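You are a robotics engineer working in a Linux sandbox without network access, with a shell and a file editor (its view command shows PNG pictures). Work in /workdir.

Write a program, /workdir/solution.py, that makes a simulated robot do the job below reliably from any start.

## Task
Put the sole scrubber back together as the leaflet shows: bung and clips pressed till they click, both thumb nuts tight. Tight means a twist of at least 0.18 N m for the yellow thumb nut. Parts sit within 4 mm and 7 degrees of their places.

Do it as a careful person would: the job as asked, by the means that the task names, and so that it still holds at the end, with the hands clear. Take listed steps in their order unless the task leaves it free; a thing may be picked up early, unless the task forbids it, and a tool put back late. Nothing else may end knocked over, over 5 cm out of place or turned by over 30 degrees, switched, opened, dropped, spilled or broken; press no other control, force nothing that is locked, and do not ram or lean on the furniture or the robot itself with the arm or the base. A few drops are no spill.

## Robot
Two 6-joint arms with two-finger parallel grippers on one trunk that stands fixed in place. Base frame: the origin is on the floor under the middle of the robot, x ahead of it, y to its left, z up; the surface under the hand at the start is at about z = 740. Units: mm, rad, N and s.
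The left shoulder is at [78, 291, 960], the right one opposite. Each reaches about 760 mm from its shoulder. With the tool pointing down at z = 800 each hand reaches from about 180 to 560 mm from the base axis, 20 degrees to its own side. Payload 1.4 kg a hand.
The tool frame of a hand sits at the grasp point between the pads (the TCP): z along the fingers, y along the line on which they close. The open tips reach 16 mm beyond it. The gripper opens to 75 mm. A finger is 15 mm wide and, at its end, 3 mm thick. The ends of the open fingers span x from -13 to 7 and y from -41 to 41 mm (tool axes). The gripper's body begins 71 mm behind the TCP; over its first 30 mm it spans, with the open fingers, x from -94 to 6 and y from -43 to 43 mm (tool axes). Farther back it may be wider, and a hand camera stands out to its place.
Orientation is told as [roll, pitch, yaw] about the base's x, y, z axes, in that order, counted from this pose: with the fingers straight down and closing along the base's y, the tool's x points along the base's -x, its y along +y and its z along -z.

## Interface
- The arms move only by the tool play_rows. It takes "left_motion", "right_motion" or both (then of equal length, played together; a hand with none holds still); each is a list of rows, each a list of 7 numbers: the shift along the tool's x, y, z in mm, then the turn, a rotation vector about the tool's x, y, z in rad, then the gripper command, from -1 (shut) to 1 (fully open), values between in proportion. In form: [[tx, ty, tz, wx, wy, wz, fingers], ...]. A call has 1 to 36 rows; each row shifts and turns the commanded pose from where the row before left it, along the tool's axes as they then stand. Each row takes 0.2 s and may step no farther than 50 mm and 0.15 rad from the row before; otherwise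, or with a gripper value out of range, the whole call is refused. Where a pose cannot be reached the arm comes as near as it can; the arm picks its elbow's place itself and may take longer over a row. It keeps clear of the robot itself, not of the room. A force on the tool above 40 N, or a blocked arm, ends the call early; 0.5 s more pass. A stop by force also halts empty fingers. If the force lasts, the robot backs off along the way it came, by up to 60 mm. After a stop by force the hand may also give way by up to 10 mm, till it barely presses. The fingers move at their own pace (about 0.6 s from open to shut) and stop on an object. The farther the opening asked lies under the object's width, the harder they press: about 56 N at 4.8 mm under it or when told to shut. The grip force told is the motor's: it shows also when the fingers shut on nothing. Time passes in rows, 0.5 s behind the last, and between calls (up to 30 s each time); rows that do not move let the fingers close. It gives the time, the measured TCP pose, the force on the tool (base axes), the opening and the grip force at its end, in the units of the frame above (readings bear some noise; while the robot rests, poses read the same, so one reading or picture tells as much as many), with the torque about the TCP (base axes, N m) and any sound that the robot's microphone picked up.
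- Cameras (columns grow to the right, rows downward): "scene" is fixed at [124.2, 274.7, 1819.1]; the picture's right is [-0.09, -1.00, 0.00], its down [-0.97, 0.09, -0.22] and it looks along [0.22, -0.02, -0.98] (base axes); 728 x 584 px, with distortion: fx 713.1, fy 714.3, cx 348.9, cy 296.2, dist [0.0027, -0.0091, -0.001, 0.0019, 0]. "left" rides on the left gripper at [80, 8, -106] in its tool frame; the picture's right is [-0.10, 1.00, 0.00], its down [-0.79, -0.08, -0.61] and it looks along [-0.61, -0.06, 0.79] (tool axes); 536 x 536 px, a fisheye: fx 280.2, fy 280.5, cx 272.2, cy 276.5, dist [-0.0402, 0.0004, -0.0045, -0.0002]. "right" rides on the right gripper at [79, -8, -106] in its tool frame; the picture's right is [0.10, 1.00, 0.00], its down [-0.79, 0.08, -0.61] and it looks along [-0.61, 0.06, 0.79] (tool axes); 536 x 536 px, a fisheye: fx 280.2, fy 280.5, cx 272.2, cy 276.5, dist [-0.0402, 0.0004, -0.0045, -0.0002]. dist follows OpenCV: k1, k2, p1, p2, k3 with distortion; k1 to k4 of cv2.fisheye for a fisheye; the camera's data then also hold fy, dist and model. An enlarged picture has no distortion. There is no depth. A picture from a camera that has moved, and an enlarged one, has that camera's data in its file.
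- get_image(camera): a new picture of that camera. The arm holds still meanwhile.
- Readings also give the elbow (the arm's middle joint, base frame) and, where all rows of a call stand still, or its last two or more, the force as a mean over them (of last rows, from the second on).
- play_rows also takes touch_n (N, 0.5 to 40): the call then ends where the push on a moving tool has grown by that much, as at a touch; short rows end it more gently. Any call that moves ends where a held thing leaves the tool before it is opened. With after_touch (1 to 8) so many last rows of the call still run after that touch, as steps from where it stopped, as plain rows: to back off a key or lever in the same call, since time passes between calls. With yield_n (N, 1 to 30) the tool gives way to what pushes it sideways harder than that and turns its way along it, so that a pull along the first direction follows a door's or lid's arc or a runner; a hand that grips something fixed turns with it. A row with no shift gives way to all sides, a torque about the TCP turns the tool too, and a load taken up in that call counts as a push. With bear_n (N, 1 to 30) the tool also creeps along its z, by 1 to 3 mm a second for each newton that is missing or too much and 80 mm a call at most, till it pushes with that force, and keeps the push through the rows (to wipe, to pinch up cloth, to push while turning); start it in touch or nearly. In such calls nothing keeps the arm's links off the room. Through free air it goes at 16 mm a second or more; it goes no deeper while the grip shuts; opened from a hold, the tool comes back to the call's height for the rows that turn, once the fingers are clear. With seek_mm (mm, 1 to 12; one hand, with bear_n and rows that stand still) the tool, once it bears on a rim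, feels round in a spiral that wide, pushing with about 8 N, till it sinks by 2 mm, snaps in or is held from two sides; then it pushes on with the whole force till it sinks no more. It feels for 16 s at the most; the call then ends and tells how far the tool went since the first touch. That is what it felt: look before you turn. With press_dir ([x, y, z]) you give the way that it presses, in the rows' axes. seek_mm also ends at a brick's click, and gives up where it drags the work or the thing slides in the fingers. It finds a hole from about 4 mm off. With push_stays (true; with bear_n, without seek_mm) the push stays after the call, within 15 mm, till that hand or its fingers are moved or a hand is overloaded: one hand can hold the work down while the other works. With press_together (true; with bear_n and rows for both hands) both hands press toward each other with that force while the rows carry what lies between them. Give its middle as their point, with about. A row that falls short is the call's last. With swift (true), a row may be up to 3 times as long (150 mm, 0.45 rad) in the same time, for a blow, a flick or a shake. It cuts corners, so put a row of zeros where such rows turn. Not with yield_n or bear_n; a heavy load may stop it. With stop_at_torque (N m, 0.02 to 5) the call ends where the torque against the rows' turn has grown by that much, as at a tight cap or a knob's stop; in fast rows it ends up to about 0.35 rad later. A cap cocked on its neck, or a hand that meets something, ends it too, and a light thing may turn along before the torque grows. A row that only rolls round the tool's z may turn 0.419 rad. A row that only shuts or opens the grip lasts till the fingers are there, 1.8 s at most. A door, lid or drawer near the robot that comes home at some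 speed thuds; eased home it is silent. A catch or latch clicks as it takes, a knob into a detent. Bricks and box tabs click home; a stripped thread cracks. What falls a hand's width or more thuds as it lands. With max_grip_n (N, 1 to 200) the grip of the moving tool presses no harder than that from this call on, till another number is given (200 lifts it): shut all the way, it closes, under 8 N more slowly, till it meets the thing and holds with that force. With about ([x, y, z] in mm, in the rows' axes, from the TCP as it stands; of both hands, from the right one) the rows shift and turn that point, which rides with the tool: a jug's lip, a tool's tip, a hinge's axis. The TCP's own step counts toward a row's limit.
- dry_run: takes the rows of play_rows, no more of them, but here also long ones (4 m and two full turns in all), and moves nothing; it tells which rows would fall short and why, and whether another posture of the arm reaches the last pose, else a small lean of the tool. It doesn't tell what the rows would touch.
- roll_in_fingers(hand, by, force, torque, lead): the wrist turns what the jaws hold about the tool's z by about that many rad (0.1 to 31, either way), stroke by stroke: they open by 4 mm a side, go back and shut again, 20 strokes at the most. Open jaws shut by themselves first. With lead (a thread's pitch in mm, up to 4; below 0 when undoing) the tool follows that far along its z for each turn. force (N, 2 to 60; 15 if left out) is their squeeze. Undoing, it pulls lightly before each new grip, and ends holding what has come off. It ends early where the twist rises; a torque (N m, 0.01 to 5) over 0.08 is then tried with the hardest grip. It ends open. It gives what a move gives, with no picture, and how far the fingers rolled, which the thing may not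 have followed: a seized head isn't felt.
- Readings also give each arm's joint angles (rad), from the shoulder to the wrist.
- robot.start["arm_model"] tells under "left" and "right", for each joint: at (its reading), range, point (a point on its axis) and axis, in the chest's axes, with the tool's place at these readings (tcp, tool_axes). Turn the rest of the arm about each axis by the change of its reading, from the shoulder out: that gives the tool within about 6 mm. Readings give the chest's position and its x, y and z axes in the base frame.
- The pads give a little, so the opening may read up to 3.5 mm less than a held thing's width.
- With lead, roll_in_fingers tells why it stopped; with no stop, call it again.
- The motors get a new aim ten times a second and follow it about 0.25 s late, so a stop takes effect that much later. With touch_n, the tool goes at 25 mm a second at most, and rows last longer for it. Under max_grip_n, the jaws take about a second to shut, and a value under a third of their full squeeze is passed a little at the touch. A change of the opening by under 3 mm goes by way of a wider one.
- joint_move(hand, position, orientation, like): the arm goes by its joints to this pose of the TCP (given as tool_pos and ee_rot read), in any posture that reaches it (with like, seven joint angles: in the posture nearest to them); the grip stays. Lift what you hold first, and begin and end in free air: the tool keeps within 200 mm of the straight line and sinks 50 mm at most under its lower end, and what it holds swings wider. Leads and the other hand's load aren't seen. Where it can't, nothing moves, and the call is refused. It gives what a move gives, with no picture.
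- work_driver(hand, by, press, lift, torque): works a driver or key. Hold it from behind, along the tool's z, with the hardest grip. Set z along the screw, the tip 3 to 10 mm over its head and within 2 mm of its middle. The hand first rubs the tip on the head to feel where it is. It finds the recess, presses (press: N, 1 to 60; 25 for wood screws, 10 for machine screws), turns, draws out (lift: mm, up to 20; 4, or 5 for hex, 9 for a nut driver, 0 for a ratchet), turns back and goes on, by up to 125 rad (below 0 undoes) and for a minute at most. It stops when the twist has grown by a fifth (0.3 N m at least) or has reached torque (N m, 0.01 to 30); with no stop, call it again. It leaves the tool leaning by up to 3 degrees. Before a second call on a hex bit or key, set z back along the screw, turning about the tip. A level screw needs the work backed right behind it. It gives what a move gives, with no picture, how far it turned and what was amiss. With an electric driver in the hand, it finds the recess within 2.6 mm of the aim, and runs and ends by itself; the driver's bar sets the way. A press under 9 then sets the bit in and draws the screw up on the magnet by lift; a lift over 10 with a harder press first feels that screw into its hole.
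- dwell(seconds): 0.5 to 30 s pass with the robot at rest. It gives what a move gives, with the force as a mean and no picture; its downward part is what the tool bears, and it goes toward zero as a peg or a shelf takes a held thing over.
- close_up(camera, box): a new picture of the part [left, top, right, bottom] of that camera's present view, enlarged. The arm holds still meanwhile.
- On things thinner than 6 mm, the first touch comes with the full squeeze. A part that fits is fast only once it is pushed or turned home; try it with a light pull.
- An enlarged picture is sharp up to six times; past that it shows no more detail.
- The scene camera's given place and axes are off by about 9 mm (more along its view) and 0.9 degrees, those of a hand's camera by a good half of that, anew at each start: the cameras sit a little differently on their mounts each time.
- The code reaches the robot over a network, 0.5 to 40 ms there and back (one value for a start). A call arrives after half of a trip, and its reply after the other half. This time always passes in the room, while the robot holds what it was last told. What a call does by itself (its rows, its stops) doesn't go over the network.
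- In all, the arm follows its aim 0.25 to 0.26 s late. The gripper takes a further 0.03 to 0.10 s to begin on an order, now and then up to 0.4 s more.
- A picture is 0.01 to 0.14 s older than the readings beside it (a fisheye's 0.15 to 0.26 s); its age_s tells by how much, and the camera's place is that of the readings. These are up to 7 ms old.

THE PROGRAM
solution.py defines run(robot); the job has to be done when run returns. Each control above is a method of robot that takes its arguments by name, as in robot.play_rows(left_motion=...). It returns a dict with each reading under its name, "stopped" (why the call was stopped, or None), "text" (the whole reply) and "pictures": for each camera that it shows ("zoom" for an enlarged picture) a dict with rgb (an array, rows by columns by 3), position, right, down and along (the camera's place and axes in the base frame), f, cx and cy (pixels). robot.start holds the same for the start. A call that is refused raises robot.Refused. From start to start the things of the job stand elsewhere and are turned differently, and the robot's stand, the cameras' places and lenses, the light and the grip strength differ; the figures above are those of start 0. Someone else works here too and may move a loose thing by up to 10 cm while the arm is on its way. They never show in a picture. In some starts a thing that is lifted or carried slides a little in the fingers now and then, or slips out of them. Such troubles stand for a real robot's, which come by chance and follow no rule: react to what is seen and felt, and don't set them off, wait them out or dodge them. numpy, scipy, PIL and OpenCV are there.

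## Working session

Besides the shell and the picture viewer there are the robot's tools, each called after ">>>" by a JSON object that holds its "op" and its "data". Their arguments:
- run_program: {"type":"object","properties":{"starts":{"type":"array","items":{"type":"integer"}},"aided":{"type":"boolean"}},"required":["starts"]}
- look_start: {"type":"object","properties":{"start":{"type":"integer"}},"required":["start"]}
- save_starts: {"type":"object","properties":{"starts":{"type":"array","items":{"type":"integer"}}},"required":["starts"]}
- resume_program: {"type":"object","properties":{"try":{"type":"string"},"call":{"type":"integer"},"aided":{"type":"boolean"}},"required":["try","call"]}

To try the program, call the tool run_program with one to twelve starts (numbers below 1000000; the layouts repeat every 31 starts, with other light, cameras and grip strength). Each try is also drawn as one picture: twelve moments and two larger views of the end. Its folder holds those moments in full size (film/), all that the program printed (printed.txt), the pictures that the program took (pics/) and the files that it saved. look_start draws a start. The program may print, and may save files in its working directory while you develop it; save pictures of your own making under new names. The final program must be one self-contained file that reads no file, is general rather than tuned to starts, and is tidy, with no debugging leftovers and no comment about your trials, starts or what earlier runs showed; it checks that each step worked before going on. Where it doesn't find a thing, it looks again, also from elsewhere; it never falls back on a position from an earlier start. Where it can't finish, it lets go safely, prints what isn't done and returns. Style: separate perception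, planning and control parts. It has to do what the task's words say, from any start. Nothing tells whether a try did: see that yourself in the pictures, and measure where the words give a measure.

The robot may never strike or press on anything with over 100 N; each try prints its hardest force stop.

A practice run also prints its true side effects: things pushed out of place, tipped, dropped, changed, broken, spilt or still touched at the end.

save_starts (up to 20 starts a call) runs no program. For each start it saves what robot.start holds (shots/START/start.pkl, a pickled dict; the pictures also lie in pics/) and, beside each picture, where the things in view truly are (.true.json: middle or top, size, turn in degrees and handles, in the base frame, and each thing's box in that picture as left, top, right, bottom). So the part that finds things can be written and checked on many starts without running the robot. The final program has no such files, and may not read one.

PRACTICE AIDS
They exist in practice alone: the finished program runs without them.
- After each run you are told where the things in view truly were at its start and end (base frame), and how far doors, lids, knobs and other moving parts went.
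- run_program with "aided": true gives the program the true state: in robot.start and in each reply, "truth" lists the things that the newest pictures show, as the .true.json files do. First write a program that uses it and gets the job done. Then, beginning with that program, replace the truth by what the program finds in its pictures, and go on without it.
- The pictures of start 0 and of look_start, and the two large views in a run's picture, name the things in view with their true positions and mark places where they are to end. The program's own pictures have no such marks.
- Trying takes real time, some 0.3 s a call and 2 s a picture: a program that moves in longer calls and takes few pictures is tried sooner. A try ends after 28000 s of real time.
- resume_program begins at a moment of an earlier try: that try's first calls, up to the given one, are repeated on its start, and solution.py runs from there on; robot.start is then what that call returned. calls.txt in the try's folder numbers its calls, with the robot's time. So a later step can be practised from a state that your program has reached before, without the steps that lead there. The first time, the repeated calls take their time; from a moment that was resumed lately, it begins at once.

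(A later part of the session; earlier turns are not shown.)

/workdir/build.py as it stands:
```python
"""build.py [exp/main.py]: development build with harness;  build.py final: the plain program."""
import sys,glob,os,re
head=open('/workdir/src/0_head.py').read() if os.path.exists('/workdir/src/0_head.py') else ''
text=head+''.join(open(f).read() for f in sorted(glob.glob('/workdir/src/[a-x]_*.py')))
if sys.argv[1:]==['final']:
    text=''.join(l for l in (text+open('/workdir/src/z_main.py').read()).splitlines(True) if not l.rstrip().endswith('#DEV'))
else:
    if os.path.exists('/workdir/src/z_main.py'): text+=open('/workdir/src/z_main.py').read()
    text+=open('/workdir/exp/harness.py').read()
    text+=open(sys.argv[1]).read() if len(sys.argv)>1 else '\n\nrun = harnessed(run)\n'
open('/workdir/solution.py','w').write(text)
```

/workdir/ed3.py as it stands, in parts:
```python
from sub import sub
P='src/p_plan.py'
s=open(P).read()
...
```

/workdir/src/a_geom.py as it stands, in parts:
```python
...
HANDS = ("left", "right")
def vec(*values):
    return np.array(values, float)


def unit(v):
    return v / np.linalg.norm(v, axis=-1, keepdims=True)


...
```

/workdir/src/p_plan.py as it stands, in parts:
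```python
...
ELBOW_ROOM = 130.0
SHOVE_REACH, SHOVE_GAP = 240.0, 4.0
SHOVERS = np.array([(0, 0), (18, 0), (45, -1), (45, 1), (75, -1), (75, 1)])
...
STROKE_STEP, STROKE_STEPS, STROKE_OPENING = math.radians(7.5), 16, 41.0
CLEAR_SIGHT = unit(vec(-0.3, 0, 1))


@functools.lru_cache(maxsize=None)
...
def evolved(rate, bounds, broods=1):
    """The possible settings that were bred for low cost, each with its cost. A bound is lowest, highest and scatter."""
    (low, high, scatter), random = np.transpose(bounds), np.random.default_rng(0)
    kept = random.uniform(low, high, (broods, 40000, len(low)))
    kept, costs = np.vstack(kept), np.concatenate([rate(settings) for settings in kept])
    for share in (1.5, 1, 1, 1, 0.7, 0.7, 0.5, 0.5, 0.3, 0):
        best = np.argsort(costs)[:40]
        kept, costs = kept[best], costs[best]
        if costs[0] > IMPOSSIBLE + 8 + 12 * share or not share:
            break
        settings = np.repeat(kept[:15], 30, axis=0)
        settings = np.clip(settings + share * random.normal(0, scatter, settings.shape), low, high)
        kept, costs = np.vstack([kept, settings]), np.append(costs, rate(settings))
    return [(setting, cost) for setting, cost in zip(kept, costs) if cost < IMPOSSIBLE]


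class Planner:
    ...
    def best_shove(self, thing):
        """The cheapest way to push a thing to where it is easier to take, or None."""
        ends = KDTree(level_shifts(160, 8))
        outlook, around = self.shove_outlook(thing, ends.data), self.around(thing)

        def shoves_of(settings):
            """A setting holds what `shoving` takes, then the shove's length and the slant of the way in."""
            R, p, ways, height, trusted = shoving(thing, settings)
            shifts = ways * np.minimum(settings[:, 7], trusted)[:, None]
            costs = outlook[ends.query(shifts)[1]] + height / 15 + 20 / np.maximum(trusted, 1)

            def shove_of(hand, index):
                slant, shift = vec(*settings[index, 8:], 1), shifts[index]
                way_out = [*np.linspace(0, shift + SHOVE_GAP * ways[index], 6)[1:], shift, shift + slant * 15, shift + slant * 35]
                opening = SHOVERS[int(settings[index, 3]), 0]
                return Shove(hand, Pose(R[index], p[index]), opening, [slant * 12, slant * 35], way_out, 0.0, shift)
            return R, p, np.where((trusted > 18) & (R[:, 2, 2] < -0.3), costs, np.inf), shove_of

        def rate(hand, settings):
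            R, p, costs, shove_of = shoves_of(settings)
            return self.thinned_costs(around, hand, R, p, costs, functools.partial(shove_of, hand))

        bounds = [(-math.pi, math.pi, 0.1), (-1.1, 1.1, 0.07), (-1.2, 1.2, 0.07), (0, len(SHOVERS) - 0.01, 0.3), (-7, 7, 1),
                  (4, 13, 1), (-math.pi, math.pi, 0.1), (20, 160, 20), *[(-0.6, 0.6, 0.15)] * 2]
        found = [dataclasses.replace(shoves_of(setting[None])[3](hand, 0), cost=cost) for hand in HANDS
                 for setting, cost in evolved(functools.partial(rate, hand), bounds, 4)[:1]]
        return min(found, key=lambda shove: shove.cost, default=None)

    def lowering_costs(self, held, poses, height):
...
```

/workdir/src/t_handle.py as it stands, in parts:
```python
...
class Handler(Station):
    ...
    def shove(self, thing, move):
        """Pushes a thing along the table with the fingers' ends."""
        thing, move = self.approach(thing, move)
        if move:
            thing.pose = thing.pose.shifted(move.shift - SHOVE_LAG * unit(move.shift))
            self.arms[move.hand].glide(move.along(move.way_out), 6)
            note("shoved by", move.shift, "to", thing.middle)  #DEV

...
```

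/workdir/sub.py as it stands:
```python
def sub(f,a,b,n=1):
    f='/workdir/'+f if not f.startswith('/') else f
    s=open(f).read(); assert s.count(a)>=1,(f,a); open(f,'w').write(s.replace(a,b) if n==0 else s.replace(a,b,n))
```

```bash
cd /workdir && PYTHONPATH=. python3 - <<'E'
from sub import sub
f='src/p_plan.py'
sub(f,'''CLEAR_SIGHT = unit(vec(-0.3, 0, 1))
''','''CLEAR_SIGHT = unit(vec(-0.3, 0, 1))
RANDOM = np.random.default_rng(0)
''')
sub(f,'''    (low, high, scatter), random = np.transpose(bounds), np.random.default_rng(0)
    kept = random.uniform(low, high, (broods, 40000, len(low)))''','''    low, high, scatter = np.transpose(bounds)
    kept = RANDOM.uniform(low, high, (broods, 40000, len(low)))''')
sub(f,'share * random.normal(','share * RANDOM.normal(')
sub(f,'''        found = [dataclasses.replace(shoves_of(setting[None])[3](hand, 0), cost=cost) for hand in HANDS
                 for setting, cost in evolved(functools.partial(rate, hand), bounds, 4)[:1]]
        return min(found, key=lambda shove: shove.cost, default=None)
''','''        for _ in range(SHOVE_SEARCHES if np.isfinite(outlook).any() else 0):
            found = [dataclasses.replace(shoves_of(setting[None])[3](hand, 0), cost=cost) for hand in HANDS
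                     for setting, cost in evolved(functools.partial(rate, hand), bounds, 4)[:1]]
            if found:
                return min(found, key=lambda shove: shove.cost)
        return None
''')
sub(f,'SHOVE_REACH, SHOVE_GAP = 240.0, 4.0','SHOVE_REACH, SHOVE_GAP, SHOVE_SEARCHES = 240.0, 4.0, 3')
E
cat src/0_head.py src/a_geom.py src/b_arm.py src/c_solids.py
```

```text
"""Puts the sole scrubber back together in the leaflet's order: bung, sieve, roller, clips, side brushes, thumb nuts, bottle.

Perception  Models of the scrubber and its parts are fitted to edges in the pictures. Each sight of the scrubber also
            corrects the arms' joint offsets and the cameras' mounts, so everything is worked out in the scrubber's frame.
Planning    Hand, grip and path are chosen for reach and clearance; a part that no single grip can take to its seat is
            shoved or set down on the way.
Control     The arms are brought to rest on their aims, feel for each opening and press with set forces. Every part is
            looked at after it has been let go, and is fetched again if it doesn't sit right.
"""
import contextlib
import copy
import dataclasses
import functools
import itertools
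import math
import re
from dataclasses import dataclass

import cv2
import numpy as np
from scipy import ndimage
from scipy.linalg import block_diag
from scipy.spatial import ConvexHull, KDTree
from scipy.spatial.transform import Rotation

# =============================================================================
# Geometry
# =============================================================================

UP = np.array([0.0, 0.0, 1.0])
TOOL_DOWN = np.diag([-1.0, 1.0, -1.0])
HANDS = ("left", "right")


def vec(*values):
    return np.array(values, float)


def unit(v):
    return v / np.linalg.norm(v, axis=-1, keepdims=True)


def wrap(angle, period=2 * math.pi):
    return (angle + period / 2) % period - period / 2


def turn(rotvec):
    return cv2.Rodrigues(np.asarray(rotvec, float))[0]


def turn_z(angle):
    c, s = math.cos(angle), math.sin(angle)
    return np.array([[c, -s, 0.0], [s, c, 0.0], [0.0, 0.0, 1.0]])


def rotvec_of(R):
    return Rotation.from_matrix(R).as_rotvec()


class Pose:
    """A rigid placement: `a @ b` chains two, `pose(points)` maps points."""

    def __init__(self, R=None, p=None):
        self.R = np.eye(3) if R is None else np.asarray(R, float)
        self.p = np.zeros(3) if p is None else np.asarray(p, float)

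    def __matmul__(self, other):
        return Pose(self.R @ other.R, self.R @ other.p + self.p)

    def __call__(self, points):
        return np.asarray(points, float) @ self.R.T + self.p

    def inv(self):
        return Pose(self.R.T, -self.R.T @ self.p)

    def shifted(self, step):
        return Pose(self.R, self.p + step)

    def turned(self, rotvec, about=None):
        """Turned in the outer frame about a point (its own origin by default)."""
        about = self.p if about is None else about
        R = turn(rotvec)
        return Pose(R @ self.R, about + R @ (self.p - about))

    def toward(self, other, share):
        R = self.R @ turn(share * rotvec_of(self.R.T @ other.R))
        return Pose(R, self.p + share * (other.p - self.p))

    def gap(self, other):
        """Distance and angle to another pose."""
        return np.linalg.norm(other.p - self.p), np.linalg.norm(rotvec_of(self.R.T @ other.R))

    @property
    def yaw(self):
        return math.atan2(self.R[1, 0], self.R[0, 0])

    @property
    def lean(self):
        return math.acos(np.clip(self.R[2, 2], -1, 1))

    @property
    def twist(self):
        return np.concatenate([rotvec_of(self.R), self.p])

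    def nudged(self, twist):
        return self @ Pose(turn(twist[:3]), twist[3:])


def upright(x, y, z, yaw=0.0):
    return Pose(turn_z(yaw), (x, y, z))


def tool_pose(position, yaw, tilt=0.0):
    """A tool that points down; a tilt above zero lowers its camera and points the fingers along the yaw."""
    return Pose(turn_z(yaw) @ turn((0, -tilt, 0)) @ TOOL_DOWN, position)


def grid(*ticks):
    return np.stack(np.meshgrid(*ticks, indexing="ij"), -1).reshape(-1, len(ticks)).astype(float)


def both_ways(reach, step):
    return np.arange(-round(reach / step), round(reach / step) + 1) * step


class View:
    """A picture with its lens; `pose` takes camera axes (right, down, along) to the world."""

    def __init__(self, picture):
        self.rgb = np.ascontiguousarray(picture["rgb"], np.uint8)
        self.size = self.rgb.shape[1], self.rgb.shape[0]
        self.focal = vec(picture["f"], picture.get("fy", picture["f"]))
        self.centre = vec(picture["cx"], picture["cy"])
        self.dist = np.asarray(picture.get("dist", np.zeros(5)), float)
        self.fisheye = picture.get("model") == "fisheye"
        u, _, vt = np.linalg.svd(np.array([picture["right"], picture["down"], picture["along"]], float).T)
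        self.pose = Pose(u @ vt, picture["position"])

    def pixels_of(self, local):
        """Pixels of points in camera axes."""
        x, y, z = np.moveaxis(np.asarray(local, float), -1, 0)
        if self.fisheye:
            r = np.hypot(x, y) + 1e-9
            angle = np.minimum(np.arctan2(r, z), 1.5)
            a2 = angle * angle
            k = self.dist
            scale = angle * (1 + a2 * (k[0] + a2 * (k[1] + a2 * (k[2] + a2 * k[3])))) / r
            flat = np.stack([x * scale, y * scale], -1)
        else:
            z = np.maximum(z, 1e-3)
            x, y = np.clip(x / z, -3, 3), np.clip(y / z, -3, 3)
            r2 = np.minimum(x * x + y * y, 1.0)
            k1, k2, p1, p2, k3 = self.dist
            radial = 1 + r2 * (k1 + r2 * (k2 + r2 * k3))
            flat = np.stack([x * radial + 2 * p1 * x * y + p2 * (r2 + 2 * x * x),
                             y * radial + p1 * (r2 + 2 * y * y) + 2 * p2 * x * y], -1)
        return flat * self.focal + self.centre

    def rays_of(self, pixels):
        """Unit rays of pixels, in camera axes."""
        flat = (np.asarray(pixels, float) - self.centre) / self.focal
        if self.fisheye:
            r = np.linalg.norm(flat, axis=-1, keepdims=True) + 1e-9
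            angle, k = r.copy(), self.dist
            for _ in range(8):
                a2 = np.minimum(angle * angle, 2.2)
                angle = r / (1 + a2 * (k[0] + a2 * (k[1] + a2 * (k[2] + a2 * k[3]))))
            return np.concatenate([flat / r * np.sin(angle), np.cos(angle)], -1)
        ray = np.concatenate([flat, np.ones_like(flat[..., :1])], -1)
        if self.dist.any():
            for _ in range(4):
                ray[..., :2] += flat - (self.pixels_of(ray) - self.centre) / self.focal
        return unit(ray)

    def project(self, points):
        return self.pixels_of(self.pose.inv()(points))

    def inside(self, pixels, margin=2.0):
        ok = np.all((pixels >= margin) & (pixels <= np.subtract(self.size, 1 + margin)), axis=-1)
        if self.fisheye:
            ok &= np.linalg.norm((pixels - self.centre) / self.focal, axis=-1) < 0.98
        return ok


# The robot keeps some balls round its open hand (middle, radius) off its own body (boxes with a margin).
HAND_BALLS = np.array([(x, side * y, z, radius) for side in (-1, 1) for x, y, z, radius in (
    (-2, 34, 9, 21), (-6, 38, -14, 26), (-3, 50, -53, 25), (-44, 41, -45, 30), (-82, 47, -60, 29), (-8, 25, -75, 26),
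    (89, 9, -121, 28), (55, 3, -120, 21), (-46, 0, -121, 43), (-43, 0, -190, 43), (-44, 0, -240, 40))], float)
OWN_BODY = (((-75, -424, 798), (151, 424, 854), 0), ((-45, 0, 850), (-45, 0, 1400), 75),
            *(((60, y, 850), (60, y, 967), 46) for y in (-300, 300)))


def joint_gap(a, b):
    """About how many mm the gripper goes between two sets of joint angles."""
    return np.linalg.norm((b - a) * (450, 450, 400, 250, 200, 130), axis=-1)


class Kinematics:
    """Closed-form kinematics of one arm, built from the robot's own arm model."""

    JOINTS = [0, 1, 3, 4, 5, 6]

    def __init__(self, start, hand):
        model = start["arm_model"][hand]
        chest = Pose(np.array(start["chest axes"], float).T, start["chest position"])
        self.at = np.array(model["at"])[self.JOINTS]
        self.limits = np.array(model["range"])[self.JOINTS]
        self.points = chest(np.array(model["point"])[self.JOINTS])
        self.axes = unit(np.array(model["axis"])[self.JOINTS] @ chest.R.T)
        u, _, vt = np.linalg.svd(chest.R @ np.array(model["tool_axes"]).T)
        self.tool = Pose(u @ vt, chest(model["tcp"]))
        self.refusals = []
        self.foot = self.points[0]
        self.roll_sense = np.sign(self.axes[5] @ self.tool.R[:, 2])
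        self.normal = self.axes[1]
        self.radial = np.cross(self.normal, UP)
        self.cross = self.points[4] + self.axes[4] * ((self.points[5] - self.points[4]) @ self.axes[4])
        self.shoulder, elbow, wrist, cross = (self._flat(p - self.foot) for p in (*self.points[1:4], self.cross))
        self.upper, self.fore, self.palm = elbow - self.shoulder, wrist - elbow, cross - wrist

    def _flat(self, v):
        return v @ UP + 1j * (v @ self.radial)

    def tool_at(self, q):
        R, p = np.eye(3), np.zeros(3)
        for point, axis, angle in zip(self.points, self.axes, q - self.at):
            step = turn(axis * angle)
            R, p = R @ step, p + R @ (point - step @ point)
        return Pose(R, p) @ self.tool

    def solve(self, R, p):
        """Joint angles for stacks of tool poses, and how many mm of reach are left at each."""
        change = R @ self.tool.R.T
        cross = p + change @ (self.cross - self.tool.p) - self.foot
        swing = wrap(np.arctan2(cross[:, 1], cross[:, 0]) - math.atan2(self.radial[1], self.radial[0]))
        change = Rotation.from_rotvec(-swing[:, None] * UP).as_matrix() @ change
        yaw_axis, roll_axis = self.axes[4], self.axes[5]
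        roll_now = change @ roll_axis
        side = np.cross(yaw_axis, roll_axis) @ self.normal
        lean = math.atan2(roll_axis @ self.normal, abs(side))
        yaw = (np.arcsin(np.clip(roll_now @ self.normal, -1, 1)) - lean) * np.sign(side)
        yawed = Rotation.from_rotvec(yaw[:, None] * yaw_axis).as_matrix()
        pitch = np.angle(self._flat(roll_now) / self._flat(yawed @ roll_axis))
        pitched = Rotation.from_rotvec(pitch[:, None] * self.normal).as_matrix()
        roll = Rotation.from_matrix(np.swapaxes(pitched @ yawed, 1, 2) @ change).as_rotvec() @ roll_axis
        wrist = cross[:, 2] + 1j * np.hypot(cross[:, 0], cross[:, 1]) - self.palm * np.exp(1j * pitch) - self.shoulder
        a, b, span = abs(self.upper), abs(self.fore), np.abs(wrist)
        bend = np.arccos(np.clip((span ** 2 - a * a - b * b) / (2 * a * b), -1, 1))
        lift = wrap(np.angle(wrist) - np.angle(a + b * np.exp(1j * bend)) - np.angle(self.upper))
        elbow = bend - np.angle(self.fore / self.upper)
        q = self.at + np.stack([swing * self.axes[0, 2], lift, elbow, pitch - lift - elbow, yaw, roll], -1)
        return wrap(q), a + b - span

    def room(self, q):
        """For a stack of joint angles, how far the hand is from the body and the joints from their stops (3 mm a degree)."""
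        balls = self.tool(HAND_BALLS[:, :3])
        for point, axis, angles in list(zip(self.points, self.axes, (q - self.at).T))[::-1]:
            balls = (balls - point) @ Rotation.from_rotvec(-angles[:, None] * axis).as_matrix() + point
        gaps = [np.linalg.norm(balls - np.clip(balls, low, high), axis=-1) - margin for low, high, margin in OWN_BODY]
        stops = np.degrees(np.minimum(q - self.limits[:, 0], self.limits[:, 1] - q)) * 3
        room = np.minimum((np.min(gaps, axis=0) - HAND_BALLS[:, 3]).min(axis=1) - 3, stops.min(axis=1))
        return room - sum(excess * np.exp(-(joint_gap(q, joints) / 150) ** 2) for joints, excess in self.refusals)

    def note_refusal(self, pose):
        """Allows less room round a pose that the robot wouldn't take."""
        joints = self.joints_of(pose)
        self.refusals.append((joints, np.clip(self.room(joints[None])[0] + 5, 0, 20)))

    def joints_of(self, pose):
        return self.solve(pose.R[None], pose.p[None])[0][0]


class Solid:
    """A convex body whose outline is ragged by `fuzz` mm.

    `top` and `side` tell how strongly its level faces and its others show the colour looked for (nan: unknown).
    """

    def __init__(self, corners, top=math.nan, side=math.nan, fuzz=0.0):
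        self.corners = np.asarray(corners, float)
        self.top, self.side, self.fuzz = top, side, fuzz
        hull = ConvexHull(self.corners)
        self.planes = hull.equations[np.unique(hull.equations.round(4), axis=0, return_index=True)[1]]
        self.middle = (self.corners.min(0) + self.corners.max(0)) / 2
        self.radius = np.linalg.norm(self.corners - self.middle, axis=1).max()
        face, slot = np.nonzero(hull.neighbors > np.arange(len(hull.neighbors))[:, None])
        sides = np.stack([hull.equations[face, :3], hull.equations[hull.neighbors[face, slot], :3]], 1)
        ends = np.stack([hull.simplices[face, (slot + 1) % 3], hull.simplices[face, (slot + 2) % 3]], 1)
        bent = np.sum(sides[:, 0] * sides[:, 1], axis=1) < 0.9999
        self.ends, self.sides = self.corners[ends[bent]], sides[bent]
        self.triangles = self.corners[hull.simplices]

    def placed(self, pose):
        return Solid(pose(self.corners), self.top, self.side, self.fuzz)

    def skin(self, spacing):
        """Points all over the surface, corners first."""
        count = math.ceil(4 * self.radius / spacing)
        shares = grid(range(count + 1), range(count + 1)) / count
        shares = np.column_stack([shares, 1 - shares.sum(axis=1)])
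        points = np.vstack([self.corners, (shares[shares[:, 2] > -1e-9] @ self.triangles).reshape(-1, 3)])
        return points[np.unique(np.round(points / spacing), axis=0, return_index=True)[1]]

    def depth(self, points):
        """Roughly the distance of points from the body, below zero inside it."""
        return (points @ self.planes[:, :3].T + self.planes[:, 3]).max(axis=-1)

    def hit(self, eye, rays, swell=0.0):
        """How far each ray goes before it enters the body (inf if never), and whether through a level face."""
        reach, on_top = np.full(len(rays), np.inf), np.zeros(len(rays), bool)
        to_middle = self.middle - eye
        near = np.nonzero(to_middle @ to_middle - (rays @ to_middle) ** 2 < (self.radius + 2 * swell) ** 2)[0]
        slope = rays[near] @ self.planes[:, :3].T + 1e-12
        at = -(self.planes[:, :3] @ eye + self.planes[:, 3] - swell) / slope
        entries = np.where(slope < 0, at, -np.inf)
        first = entries.max(axis=1)
        struck = (first > 0) & (first <= np.where(slope > 0, at, np.inf).min(axis=1))
        reach[near[struck]] = first[struck]
        on_top[near] = np.abs(self.planes[entries.argmax(axis=1), 2]) > 0.6
        return reach, on_top

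    def outline(self, eye, spacing):
        """Points, directions and lengths of the pieces of crease and silhouette that face the eye."""
        facing = np.einsum("ekj,ej->ek", self.sides, eye - self.ends[:, 0]) > 0
        crease = np.sum(self.sides[:, 0] * self.sides[:, 1], axis=1) < 0.85
        ends = self.ends[(facing[:, 0] != facing[:, 1]) | (crease & facing[:, 0])]
        span = ends[:, 1] - ends[:, 0]
        length = np.linalg.norm(span, axis=1)
        counts = np.maximum(np.round(length / spacing).astype(int), 1)
        edge = np.repeat(np.arange(len(ends)), counts)
        share = (np.arange(len(edge)) - np.repeat(np.cumsum(counts) - counts, counts) + 0.5) / counts[edge]
        return ends[edge, 0] + share[:, None] * span[edge], unit(span[edge]), (length / counts)[edge]


def block(x, y, z, *shades):
    return Solid([(a, b, c) for a in x for b in y for c in z], *shades)


def rounded(x, y, z, radius, *shades):
    insets = radius * np.vstack([1 - np.eye(3), 0.29 + 0.71 * np.eye(3)])
    return Solid(np.vstack([block(*np.add((x, y, z), np.outer(inset, (1, -1)))).corners for inset in insets]), *shades)


def ring_points(radius, z, centre=(0.0, 0.0), count=24):
    angles = np.arange(count) * 2 * math.pi / count
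    radius = radius * 2 / (1 + math.cos(math.pi / count))
    return np.stack([centre[0] + radius * np.cos(angles), centre[1] + radius * np.sin(angles), np.full(count, z)], 1)


def drum(radius, z, *shades, centre=(0.0, 0.0), top_radius=None):
    return Solid(np.vstack([ring_points(radius, z[0], centre), ring_points(top_radius or radius, z[1], centre)]), *shades)


def shaft(radius, x, *shades):
    return Solid(np.vstack([ring_points(radius, x[0]), ring_points(radius, x[1])])[:, ::-1], *shades)


def cast(solids, eye, rays, swell=0.0):
    """Distance to the first solid along each ray, and that face's shade (0 where there is none)."""
    reach, shade = np.full(len(rays), np.inf), np.zeros(len(rays))
    for solid in solids:
        at, on_top = solid.hit(eye, rays, swell)
        nearer = at < reach
        reach[nearer] = at[nearer]
        shade[nearer] = np.where(on_top[nearer], solid.top, solid.side)
    return reach, shade
```

```bash
cd /workdir && cat src/r_control.py src/s_survey.py src/u_nuts.py
```

```text
# =============================================================================
# Control: arms and cameras
# =============================================================================

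STIFFNESS = vec(80, 80, 80, 11, 11, 11)
FRICTION = np.radians([0.45, 0.85, 0.6, 0.5, 0.52, 0.45])
BACKLASH = np.radians([0.14, 0.04, 0, 0, 0.07, 0.05])
STICKING = np.radians([0.06, 0.15, 0.15, 0.05, 0.05, 0.1])
ROWS_PER_CALL = 36
NO_LOAD = np.zeros(6)


class Stopped(Exception):
    """The robot ended an arm's move early."""

    def __init__(self, arm, why):
        super().__init__(why)
        self.arm = arm


class Arm:
    """One soft arm. Its commands lead the joints by what friction and any wanted push take."""

    def __init__(self, robot, hand, calibration, both):
        self.robot, self.hand, self.calibration, self.both = robot, hand, calibration, both
        self.kinematics = calibration.arms[hand]
        self.joints = self.kinematics.joints_of(read_pose(robot.start, hand))
        self.anchor(read_pose(robot.start, hand))
        self.friction = FRICTION
        self.opening = self.asked = robot.start[hand + "_opening"]
        self.sounds, self.twist = [], 0.0

    def anchor(self, command):
        """Drops the present aim, and takes note of the pose that the robot is now commanded to."""
        self.command, self.aim, self.sense = command, self.joints, np.zeros(6)
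        self.bend = self.kinematics.joints_of(command) - self.joints

    @property
    def tool(self):
        return self.calibration.tool(self.hand, self.joints)

    def joints_for(self, tools):
        return self.calibration.solve(self.hand, tools)[0]

    def slopes(self, joints, point):
        """How a point of the tool (mm) and the tool's turn (rad) change with each joint."""
        tool = self.calibration.tool(self.hand, joints)
        others = [self.calibration.tool(self.hand, joints + step) for step in np.eye(6) * 1e-4]
        return np.array([[*(other(point) - tool(point)), *rotvec_of(other.R @ tool.R.T)] for other in others]).T / 1e-4

    def bend_for(self, point, force):
        """How far the command must lead the joints for a point of the tool to exert a force."""
        return self.slopes(self.joints, point)[:3].T @ force / 1000 / STIFFNESS

    def row_to(self, joints):
        """The rows that bring the command to some joint angles."""
        start, goal = self.command, self.kinematics.tool_at(np.clip(joints, *(self.kinematics.limits + (0.004, -0.004)).T))
        distance, angle = start.gap(goal)
        count = max(math.ceil(distance / 49), math.ceil(angle / 0.147), 1)
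        rows = []
        for share in np.arange(1, count + 1) / count:
            pose = start.toward(goal, share)
            step, self.command = self.command.inv() @ pose, pose
            rows.append([*map(float, step.p), *map(float, rotvec_of(step.R)), self.fingers()])
        return rows

    def fingers(self):
        return float(np.clip(2 * self.asked / WIDE_OPEN - 1, -1, 1))

    def still(self, count):
        return [[0.0] * 6 + [self.fingers()]] * count

    def rows_along(self, path, bend=NO_LOAD):
        """The rows that take the joints through a path, while the bend changes evenly to a new one."""
        rows = []
        for joints, share in zip(path, np.arange(1, len(path) + 1) / len(path)):
            self.sense = np.clip(self.sense + (joints - self.aim) / 0.0004, -1, 1)
            self.aim = joints
            rows += self.row_to(joints + self.sense * self.friction + self.bend + share * (bend - self.bend))
        self.bend = bend
        return rows

    def play(self, rows, **options):
        """Plays some rows as far as the robot can follow them, and raises Stopped unless that is to their end."""
        for first in range(0, len(rows), ROWS_PER_CALL):
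            wanted = rows[first:first + ROWS_PER_CALL]
            count = self.rows_in_reach(wanted)
            reply = self.robot.play_rows(**{self.hand + "_motion": wanted[:count] or self.still(1)}, **options)
            self.take_in(reply)
            if reply["stopped"]:
                for arm in self.both.values():
                    arm.anchor(read_pose(reply, arm.hand))
                raise Stopped(self, reply["stopped"])
            if count < len(wanted):
                for row in rows[first + count:][::-1]:
                    refused, self.command = self.command, self.command @ Pose(turn(row[3:6]), row[:3]).inv()
                self.kinematics.note_refusal(refused)
                self.anchor(self.command)
                raise Stopped(self, "a pose was out of reach")

    def rows_in_reach(self, rows):
        if not np.any(np.array(rows)[:, :6]):
            return len(rows)
        short = re.search(r"fall short: row (\d+)", self.robot.dry_run(**{self.hand + "_motion": rows})["text"])
        return int(short[1]) - 1 if short else len(rows)

    def take_in(self, reply):
        read = self.kinematics.joints_of(read_pose(reply, self.hand))
        before, self.joints = self.joints, np.clip(self.joints, read - BACKLASH, read + BACKLASH)
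        self.calibration.moved(self.hand, np.abs(self.joints - before))
        self.opening = reply[self.hand + "_opening"]
        self.twist = reply[self.hand + "_moment"][2]
        self.sounds += re.findall(r"[a-z]+", str(reply.get("heard") or ""))
        self.reply = reply  #DEV

    def latched(self):
        """Whether a catch was heard to take, and not to let go since."""
        return [sound for sound in self.sounds if sound in ("snap", "pop")][-1:] == ["snap"]

    def swing(self, way, pace=40.0):
        """Goes through free air by way of some joint angles, at up to `pace` mm a row."""
        way = np.array([self.aim, *way])
        marks = np.cumsum([0, *map(joint_gap, way, way[1:])])
        ramp = np.arange(1, 200)
        count = next(n for n in ramp if np.minimum(np.minimum(ramp[:n], ramp[:n][::-1]) / 3, 1).sum() * pace >= marks[-1])
        steps = np.minimum(np.minimum(ramp[:count], ramp[:count][::-1]) / 3, 1)
        along = np.cumsum(steps) / steps.sum() * marks[-1]
        self.go_freely(np.stack([np.interp(along, marks, column) for column in way.T], 1))

    def glide(self, tools, pace=10.0):
        """Goes through free air along straight lines between tool poses."""
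        self.go_freely(self.line(tools, pace))

    def line(self, tools, pace):
        """Joint angles along straight lines from the present aim through some tool poses."""
        poses = [self.calibration.tool(self.hand, self.aim)]
        for tool in tools:
            start = poses[-1]
            distance, angle = start.gap(tool)
            count = max(math.ceil((distance + 150 * angle) / pace), 1)
            poses += [start.toward(tool, share) for share in np.arange(1, count + 1) / count]
        return self.joints_for(poses[1:])

    def go_freely(self, path, wait=0):
        """Follows a path without touching anything, and learns of the joints' friction and the command's drift."""
        driven = np.abs(path[-1] - self.aim) > 1e-4
        self.play(self.still(wait) + self.rows_along(path) + self.still(1))
        short = np.clip(self.aim - self.joints, -0.025, 0.025) * driven * (np.abs(self.sense) > 0.5)
        self.friction = np.clip(self.friction + 0.2 * short * self.sense, 0.4 * FRICTION, 1.8 * FRICTION)
        self.command = self.kinematics.tool_at(self.kinematics.joints_of(self.command) - 0.38 * short)

    def settle(self, tool, point, within, tries=5, radius=50):
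        """Brings a point of the tool, with all in a radius, to a pose; leaves sticky joints alone where it can."""
        weights = vec(1, 1, 0.4, 50, 50, radius)
        for _ in range(tries):
            now = self.tool
            miss = np.concatenate([tool(point) - now(point), rotvec_of(tool.R @ now.R.T)]) * weights
            if np.linalg.norm(miss) < within:
                return
            slopes = self.slopes(self.joints, point) * weights[:, None]
            free = np.abs(np.linalg.lstsq(slopes, miss, rcond=1e-3)[0]) > STICKING
            free[3:5] = True
            step = np.zeros(6)
            step[free] = np.linalg.lstsq(slopes[:, free], miss, rcond=1e-3)[0]
            self.aim = self.joints
            self.sense[~free] = 0
            self.go_freely([self.joints + step])

    def feel_along(self, tools, pace):
        """Aims along straight lines between tool poses, and gives way to whatever it meets."""
        self.play(self.rows_along(self.line(tools, pace)) + self.still(1))

    def push(self, tools, point, force):
        """Aims along straight lines between tool poses while building up a force at a point of the tool."""
        path = self.line(tools, 5)
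        bend = self.bend_for(point, force)
        count = math.ceil(joint_gap(bend, self.bend) / 12)
        path = np.vstack([path, np.repeat(path[-1:], max(count - len(path), 0), axis=0)])
        self.play(self.rows_along(path, bend) + self.still(1))

    def relax(self, bend=NO_LOAD):
        """Takes the strain out of the arm where it stands, all but some bend."""
        self.anchor(self.command)
        self.play(self.rows_along([self.joints] * math.ceil(joint_gap(self.bend, bend) / 15 + 0.01), bend) + self.still(1))

    def wind(self, path, force, torque):
        """Shuts the fingers lightly and follows a path; tells whether it got to the end without meeting a torque."""
        self.asked = 0
        try:
            self.play(self.still(1) + self.rows_along(path) + self.still(1), max_grip_n=force, stop_at_torque=torque)
        except Stopped as stop:
            if not re.search("torque|left the tool", str(stop)):
                raise
            return False
        return True

    def grip(self, opening, force=200):
        self.asked = opening
        self.play(self.still(2), max_grip_n=force)


class Eyes:
    """Takes the cameras' pictures."""

    def __init__(self, robot, calibration):
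        self.robot, self.calibration = robot, calibration

    def capture(self, arm, picture=None):
        picture = picture or self.robot.get_image(camera=arm.hand)["pictures"][arm.hand]
        return Capture(arm.hand, arm.joints, arm.opening, picture, white_of(picture["rgb"]))

    def close_up(self, capture, points, margin):
        """An enlarged part of a capture that shows some points."""
        view = self.calibration.shot(capture).view
        pixels = view.project(points)
        half = np.clip(np.ptp(pixels, axis=0).max() / 2 + margin, view.size[0] / 12, view.size[0] / 2)
        middle = np.clip((pixels.min(axis=0) + pixels.max(axis=0)) / 2, half, np.subtract(view.size, half))
        box = [float(value) for value in (*(middle - half), *(middle + half))]
        picture = self.robot.close_up(camera=capture.hand, box=box)["pictures"]["zoom"]
        zoom = View(picture)
        probes = grid(*(np.arange(8, size - 8, 8) for size in zoom.size))
        wide = view.pixels_of(zoom.rays_of(probes))
        ratio = [sample(zoom.rgb[..., k], probes).mean() / sample(view.rgb[..., k], wide).mean() for k in range(3)]
        return Capture(capture.hand, capture.joints, capture.opening, picture, capture.white * np.float32(ratio))

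    def overview(self, picture=None):
        picture = picture or self.robot.get_image(camera="scene")["pictures"]["scene"]
        view = View(picture)
        view.pose = self.calibration.stand() @ view.pose
        return Shot(view, white_of(view.rgb), [(TRUNK, self.calibration.stand())])


# =============================================================================
# Control: moving about and looking round
# =============================================================================

SIGHTS = ((0, 0, -20), (-270, -40, TABLE), (270, -30, TABLE), (110, 150, TABLE), (0, -160, TABLE))
LOOKS_PER_SEARCH = 12


class Unfinished(Exception):
    """The job can't be carried on."""


class Station:
    """The robot at its table: its arms and eyes, and what it has learnt through them."""

    def __init__(self, robot):
        self.robot = robot
        self.calibration = Calibration(robot.start)
        self.world = World()
        self.eyes = Eyes(robot, self.calibration)
        self.arms = {}
        self.arms.update({hand: Arm(robot, hand, self.calibration, self.arms) for hand in HANDS})
        self.parked = set()
        self.busy = self.held = self.goal = self.last_seen = None

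    def planner(self, without=None):
        return Planner(self.calibration, self.world, without)

    @contextlib.contextmanager
    def guarded(self):
        """Ends a block where the robot stops, and gets the hand clear."""
        try:
            yield
        except Stopped as stop:
            self.world.in_vain.append(stop.arm.tool)
            with contextlib.suppress(Stopped):
                self.recover(stop.arm)

    def recover(self, arm):
        """Lifts a hand after a stop, and notes it if its part has slipped out."""
        note("RECOVER", arm.hand, arm.opening, arm.tool.p)  #DEV
        if self.held:
            arm.grip(0)
        if self.held and arm.opening < 0.5 * self.held.width:
            self.last_seen, self.held = arm.tool(self.held.grip.p), None
        if not self.held:
            arm.grip(min(arm.opening + 2 * RELEASE_GAP, WIDE_OPEN))
        arm.glide([arm.tool.shifted(UP * np.clip(STUD_TOP + 30 - arm.tool.p[2], 0, 40))])

    def travel(self, arm, tool, load=None, opening=None):
        """Takes a hand to a pose by a clear way, once the other one is out of it."""
        arm.asked = arm.asked if opening is None else opening
        for other in self.arms.values():
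            if other is not arm:
                self.park(other)
        self.parked.discard(arm.hand)
        self.busy = arm
        self.swing_to(arm, [tool], load)

    def swing_to(self, arm, tools, load=None):
        """Goes to the first of some poses that a clear way leads to."""
        for tool in tools:
            way = self.planner().route(arm.hand, arm.aim, arm.joints_for([tool])[0], arm.asked, load)
            if way:
                return arm.swing(way)
            self.world.in_vain.append(tool)
        raise Stopped(arm, "no way was clear")

    def park(self, arm):
        if arm.hand not in self.parked:
            self.swing_to(arm, self.planner().parkings(arm.hand))
            self.parked.add(arm.hand)

    def look(self, arm, screens=()):
        """A new capture, after the calibration has learnt from it."""
        capture = self.eyes.capture(arm)
        self.sight_scrubber(capture, screens)
        return capture

    def zoom(self, capture, points):
        return self.calibration.shot(self.eyes.close_up(capture, points, 20))

    def sight_scrubber(self, capture, screens=()):
        shot = self.calibration.shot(capture).behind([*self.world.assembled(), *screens])
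        fit = fit_scrubber(shot, self.calibration.doubt(capture))
        used = fit.share > 0.6 and fit.amount > (15 if fit.share > 0.8 else 40) and self.calibration.observe(capture, fit)
        show_scrubber(self, capture, shot, fit, used)  #DEV
        return used

    def overview(self):
        """The scene camera's shot, set right by the scrubber where it shows that."""
        shot = self.eyes.overview()
        fit = fit_scrubber(shot.behind(self.world.assembled()), 0.025, 0.01)
        note("overview", round(fit.share, 2), round(fit.amount), fit.pose.twist)  #DEV
        if fit.share > 0.5:
            shot.view.pose = fit.pose.inv() @ shot.view.pose
        return shot

    def locate_scrubber(self):
        """Finds the scrubber roughly, turning the arms aside for another look if need be. Gives the hands' captures."""
        captures = [self.eyes.capture(arm, self.robot.start["pictures"][hand]) for hand, arm in self.arms.items()]
        shots = [self.eyes.overview(self.robot.start["pictures"]["scene"]), *map(self.calibration.shot, captures)]
        for bearing in (0.3, -0.3, 0.8, None):
            pose, score = max(map(find_scrubber, shots), key=score_of)
            note("scrubber", pose.p, round(math.degrees(pose.yaw)), round(score, 2))  #DEV
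            if score > 0.68:
                self.calibration.set_scrubber(pose)
                return captures
            if bearing is None:
                raise Unfinished("the scrubber was not found")
            for arm in self.arms.values():
                foot, yaw = arm.kinematics.foot, bearing * np.sign(arm.kinematics.foot[1])
                tool = tool_pose((*(foot + turn_z(yaw)[:, 0] * 290)[:2], 1050), yaw, 0.3)
                arm.swing([arm.kinematics.joints_of(tool)])
                captures.append(self.eyes.capture(arm))
            shots = [self.eyes.overview(), *map(self.calibration.shot, captures[-2:])]

    def survey(self):
        """Looks over the table with both hands, sets the calibration right and notes all things."""
        captures = self.locate_scrubber()
        planner = self.planner()
        for hand, arm in self.arms.items():
            for tool in filter(None, (planner.lookout(hand, vec(*sight))[1] for sight in SIGHTS)):
                with self.guarded():
                    self.travel(arm, tool)
                    captures.append(self.eyes.capture(arm))
            with self.guarded():
                self.park(arm)
            captures.append(self.eyes.capture(arm))
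            fingers = fit_fingers(self.calibration, [capture for capture in captures if capture.hand == hand])
            note("fingers", hand, round(fingers.share, 2), fingers.pose.twist)  #DEV
            if fingers.share > 0.6:
                self.calibration.set_camera(hand, fingers)
        unused = [capture for capture in sorted(captures, key=self.off_centre) if not self.sight_scrubber(capture)]
        if len(unused) == len(captures):
            raise Unfinished("the scrubber was not seen clearly")
        shots = [self.overview(), *map(self.calibration.shot, captures)]
        self.world.take_stock(shots)
        show_world(self, shots)  #DEV

    def look_from_above(self, sights, earlier=(), thing=None):
        """Takes a hand, rather the busy one, to where it looks down on some points of a thing; tells whether it did."""
        planner = self.planner(thing)
        options = {arm: planner.lookout(arm.hand, sights.mean(axis=0), sights, earlier) for arm in self.arms.values()}
        arm = min(options, key=lambda arm: options[arm][0] + 0.5 * (arm is not self.busy))
        if options[arm][1]:
            self.travel(arm, options[arm][1], opening=WIDE_OPEN)
        return options[arm][1] is not None

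    def search_for(self, kind, thorough):
        """Looks for things of a kind, where they are likeliest first, until none is lacking or else everywhere."""
        world, earlier = self.world, []
        places = world.places()
        chance = self.planner().chance_of_finding(places, self.last_seen)
        for count in range(LOOKS_PER_SEARCH):
            if count == 2 and (thorough or world.lacks(kind)):
                for arm in self.arms.values():
                    self.park(arm)
                world.take_in([self.overview().behind(world.screens())], kind)
            if not thorough and not world.lacks(kind):
                return
            target = places.reshape(-1, 3)[np.argmax(chance * ndimage.gaussian_filter(chance, 2.5) ** 2)]
            around = np.linalg.norm(places - target, axis=-1) < 65
            sights = places[around & (chance > 0.3 * chance[around].max())] + 4 * UP
            chance[around] *= 0.4
            note("search", kind.name, target, len(sights))  #DEV
            if self.look_from_above(sights, earlier):
                shot = self.calibration.shot(self.look(self.busy)).behind(world.screens())
                earlier.append(shot.eye)
                world.take_in([shot], kind)
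                chance *= 1 - 0.85 * shows_well(shot.behind(world.bodies()), places)
                show_world(self, [shot], [kind])  #DEV

    def off_centre(self, capture):
        """The angle between the scrubber and the clearest part of a capture's view."""
        camera, tool = (get(capture.hand, capture.joints) for get in (self.calibration.camera, self.calibration.tool))
        return math.acos(-unit(camera.p) @ tool.R @ CLEAR_SIGHT)


# =============================================================================
# Control: thumb nuts
# =============================================================================

THREAD_PITCH = 1.15
RUNNING_GRIP, RUNNING_TORQUE = 22, 0.13
TIGHT_TWIST, TWIST_STEP, TWIST_STEPS = 0.42, math.radians(4), 14
MOST_TURNS = 9


class Fitter(Handler):
    """Runs the thumb nuts down their studs, by strokes about the vertical, and twists them tight."""

    def tighten(self, seat):
        """Tells whether it got the nut on a seat down and tight; counts a nut that isn't there as lost."""
        home = seat.shifted(-THREAD_LENGTH * UP)
        cost, hand, stroke = self.planner().best_stroke(home)
        if hand is None:
            raise Unfinished("no hand has room to turn the thumb nut")
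        note("STROKES", hand, len(stroke), round(cost, 1), "tilt", 180 - np.degrees(stroke[0].lean).round())  #DEV
        arm = self.arms[hand]
        self.travel(arm, backed_off(stroke[0]).shifted(UP * THREAD_LENGTH), opening=STROKE_OPENING)
        fit = self.view_seated(arm, NUT, home.toward(seat, 0.5))
        checkpoint("nut", self, seat)  #DEV
        height = np.clip(fit.pose.p[2] - home.p[2] - 2, 0, 5) if fit.share > 0.4 else 3.0
        arm.glide([stroke[0].shifted(UP * height)], 5)
        tight = self.run_down(arm, stroke, height)
        arm.relax()
        lost = arm.opening < 10
        arm.grip(STROKE_OPENING)
        arm.glide([backed_off(arm.tool)], 8)
        fit = self.view_seated(arm, NUT, home)
        if lost and fit.share < 0.4:
            self.world.seated.pop()
            self.last_seen = seat.p
        return tight and not (fit.share > 0.6 and NUT.gap(home, fit.pose)[0] > 4)

    def run_down(self, arm, stroke, height):
        """Turns a nut from some height over its home until it is tight, and tells whether it got so."""
        angle, free_twists = STROKE_STEP * (len(stroke) - 1), [0.08]
        for _ in range(math.ceil(MOST_TURNS * 2 * math.pi / angle)):
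            tools = [tool.shifted(UP * height) for tool in stroke]
            self.open_and_return(arm, tools)
            ran = arm.wind(arm.joints_for(tools[1:]), RUNNING_GRIP, RUNNING_TORQUE)
            log_stroke(self, arm, tools[-1], "ran" if ran else "STUCK")  #DEV
            height = max(height - THREAD_PITCH * tools[0].gap(arm.tool)[1] / (2 * math.pi), 0)
            if ran and arm.opening < 10:
                return False
            if ran:
                free_twists.append(arm.twist)
                continue
            self.open_and_return(arm, tools)
            if self.twist_tight(arm, tools, max(np.median(free_twists), 0.08)):
                return True
        return False

    def open_and_return(self, arm, tools):
        """Lets go of the nut and goes back to the first of a stroke's poses."""
        path = arm.joints_for(tools)
        arm.asked = STROKE_OPENING
        arm.go_freely(path[:max(np.abs(path - arm.joints).sum(axis=1).argmin(), 1)][::-1], wait=1)
        arm.settle(tools[0], PAD, 2.0, tries=2)
        log_stroke(self, arm, tools[0], "  back")  #DEV

    def twist_tight(self, arm, tools, free_twist):
        """Grips a nut hard and twists it step by step; tells whether it came to bear the torque that is wanted."""
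        arm.grip(0)
        for count in range(1, min(TWIST_STEPS, int((len(tools) - 1) * STROKE_STEP / TWIST_STEP)) + 1):
            tool = tools[0].turned(-UP * count * TWIST_STEP, tools[0](PAD))
            arm.feel_along([tool], 4)
            lag = math.degrees(rotvec_of(arm.tool.R @ tool.R.T)[2])
            log_stroke(self, arm, tool, f"twist {count}")  #DEV
            if lag > 6 or lag > 2.5 and arm.twist - free_twist > TIGHT_TWIST:
                return True
        arm.relax()
        return False
```

```bash
cd /workdir && python3 build.py final && cp solution.py tmp/final.py && python3 chk.py 2>&1 | tail; awk 'length>124{print FILENAME":"FNR": "length": "$0}' src/*.py | grep -v "#DEV$" | cut -c1-260 | wc -l;  awk 'length>130{print FILENAME":"FNR": "length": "$0}' src/*.py | grep -v "#DEV$"; wc solution.py
```

```text
undefined []
unused ['BUNG', '__doc__', 'run']
long lines 14 168
37
src/f_models.py:174: 155:                 holds=(Hold(0, 22, (0, 0), (8, 21), 11),), seats=(upright(0, WELL_Y, -59),), entry=7, inside=12, play=(1, 1), forces=(26, 32), clicks=True)
src/f_models.py:181: 141:                 holds=(Hold(math.pi / 2, 6, (-11, 11), (3, 15), 5),), seats=(upright(0, WELL_Y, -35),), entry=35, inside=29, play=(2.5, 2.5))
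src/f_models.py:188: 131:     return Kind("roller brush", Shape(BLUE, solids, True), [shaft(23, (-50.5, 50.5)), shaft(4, (-74.5, 74.5))], alike, [np.eye(3)],
src/f_models.py:189: 168:                 holds=(Hold(0, 47, (-40, 40), (0, 0), -8), Hold(0, 8, (54, 70), (0, 0), cost=0.5)), seats=(upright(0, WELL_Y, 8),), entry=14, inside=8, play=(1.5, 1.8))
src/f_models.py:198: 142:                 seats=(upright(-66, WELL_Y, 0), upright(66, WELL_Y, 0)), entry=18, inside=11, play=(3, 0.9), forces=(12, 24, 32), clicks=True)
src/f_models.py:206: 148:                 holds=(Hold(0, 55, (0, 0), (12, 45), 28), Hold(0, 55, (0, 0), (12, 45), 14, 0.1)), seats=tuple(upright(*stud, 4) for stud in STUDS),
src/f_models.py:213: 148:                 holds=(Hold(0, 30, (0, 0), (6, 15), 4.5),), seats=tuple(upright(*stud, 66) for stud in STUDS), entry=6, inside=3.5, play=(0.8, 0.8))
src/f_models.py:220: 150:                 [np.eye(3), ON_SIDE], holds=(Hold(0, 34, (0, 0), (15, 56), 38), Hold(0, 22.5, (0, 0), (71, 84), 70, 0.3)), seats=(upright(*RING, 0),),
src/h_find.py:163: 134:     fits = [fit_shape(shot, kind.shape, guess, spread, (9, 6, 4.5, 3.5, 3), start) for spread in (tight, loose) if spread is not None]
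src/h_find.py:201: 131:     """Fits a part between the fingers, where it may have slid, jammed askew or tumbled; `grip` is its pose in the tool's frame."""
src/h_find.py:336: 148:     return shot.look_up(shot.view.rgb, places)[1] & ~shot.hides(places.reshape(-1, 3)).reshape(places.shape[:-1]) & (view_worth(shot, places) > 0.3)
src/p_plan.py:265: 138:             gaps = np.array([(np.linalg.norm(chain[0].p - tried.p) / 50, np.linalg.norm(chain[0].R - tried.R) / 0.3) for chain in chains])
src/p_plan.py:392: 131:         room = np.array([self.distance(skin + share * shifts[:, None], 8, -np.inf).min(axis=1) for share in np.linspace(0, 1, 17)])
src/p_plan.py:499: 132:         options = [(grasp.cost + min(self.best_place(grasp.held(), seat)[1] for seat in seats), grasp) for grasp in grasps_of(kind)]
  2912  17738 150004 solution.py
```

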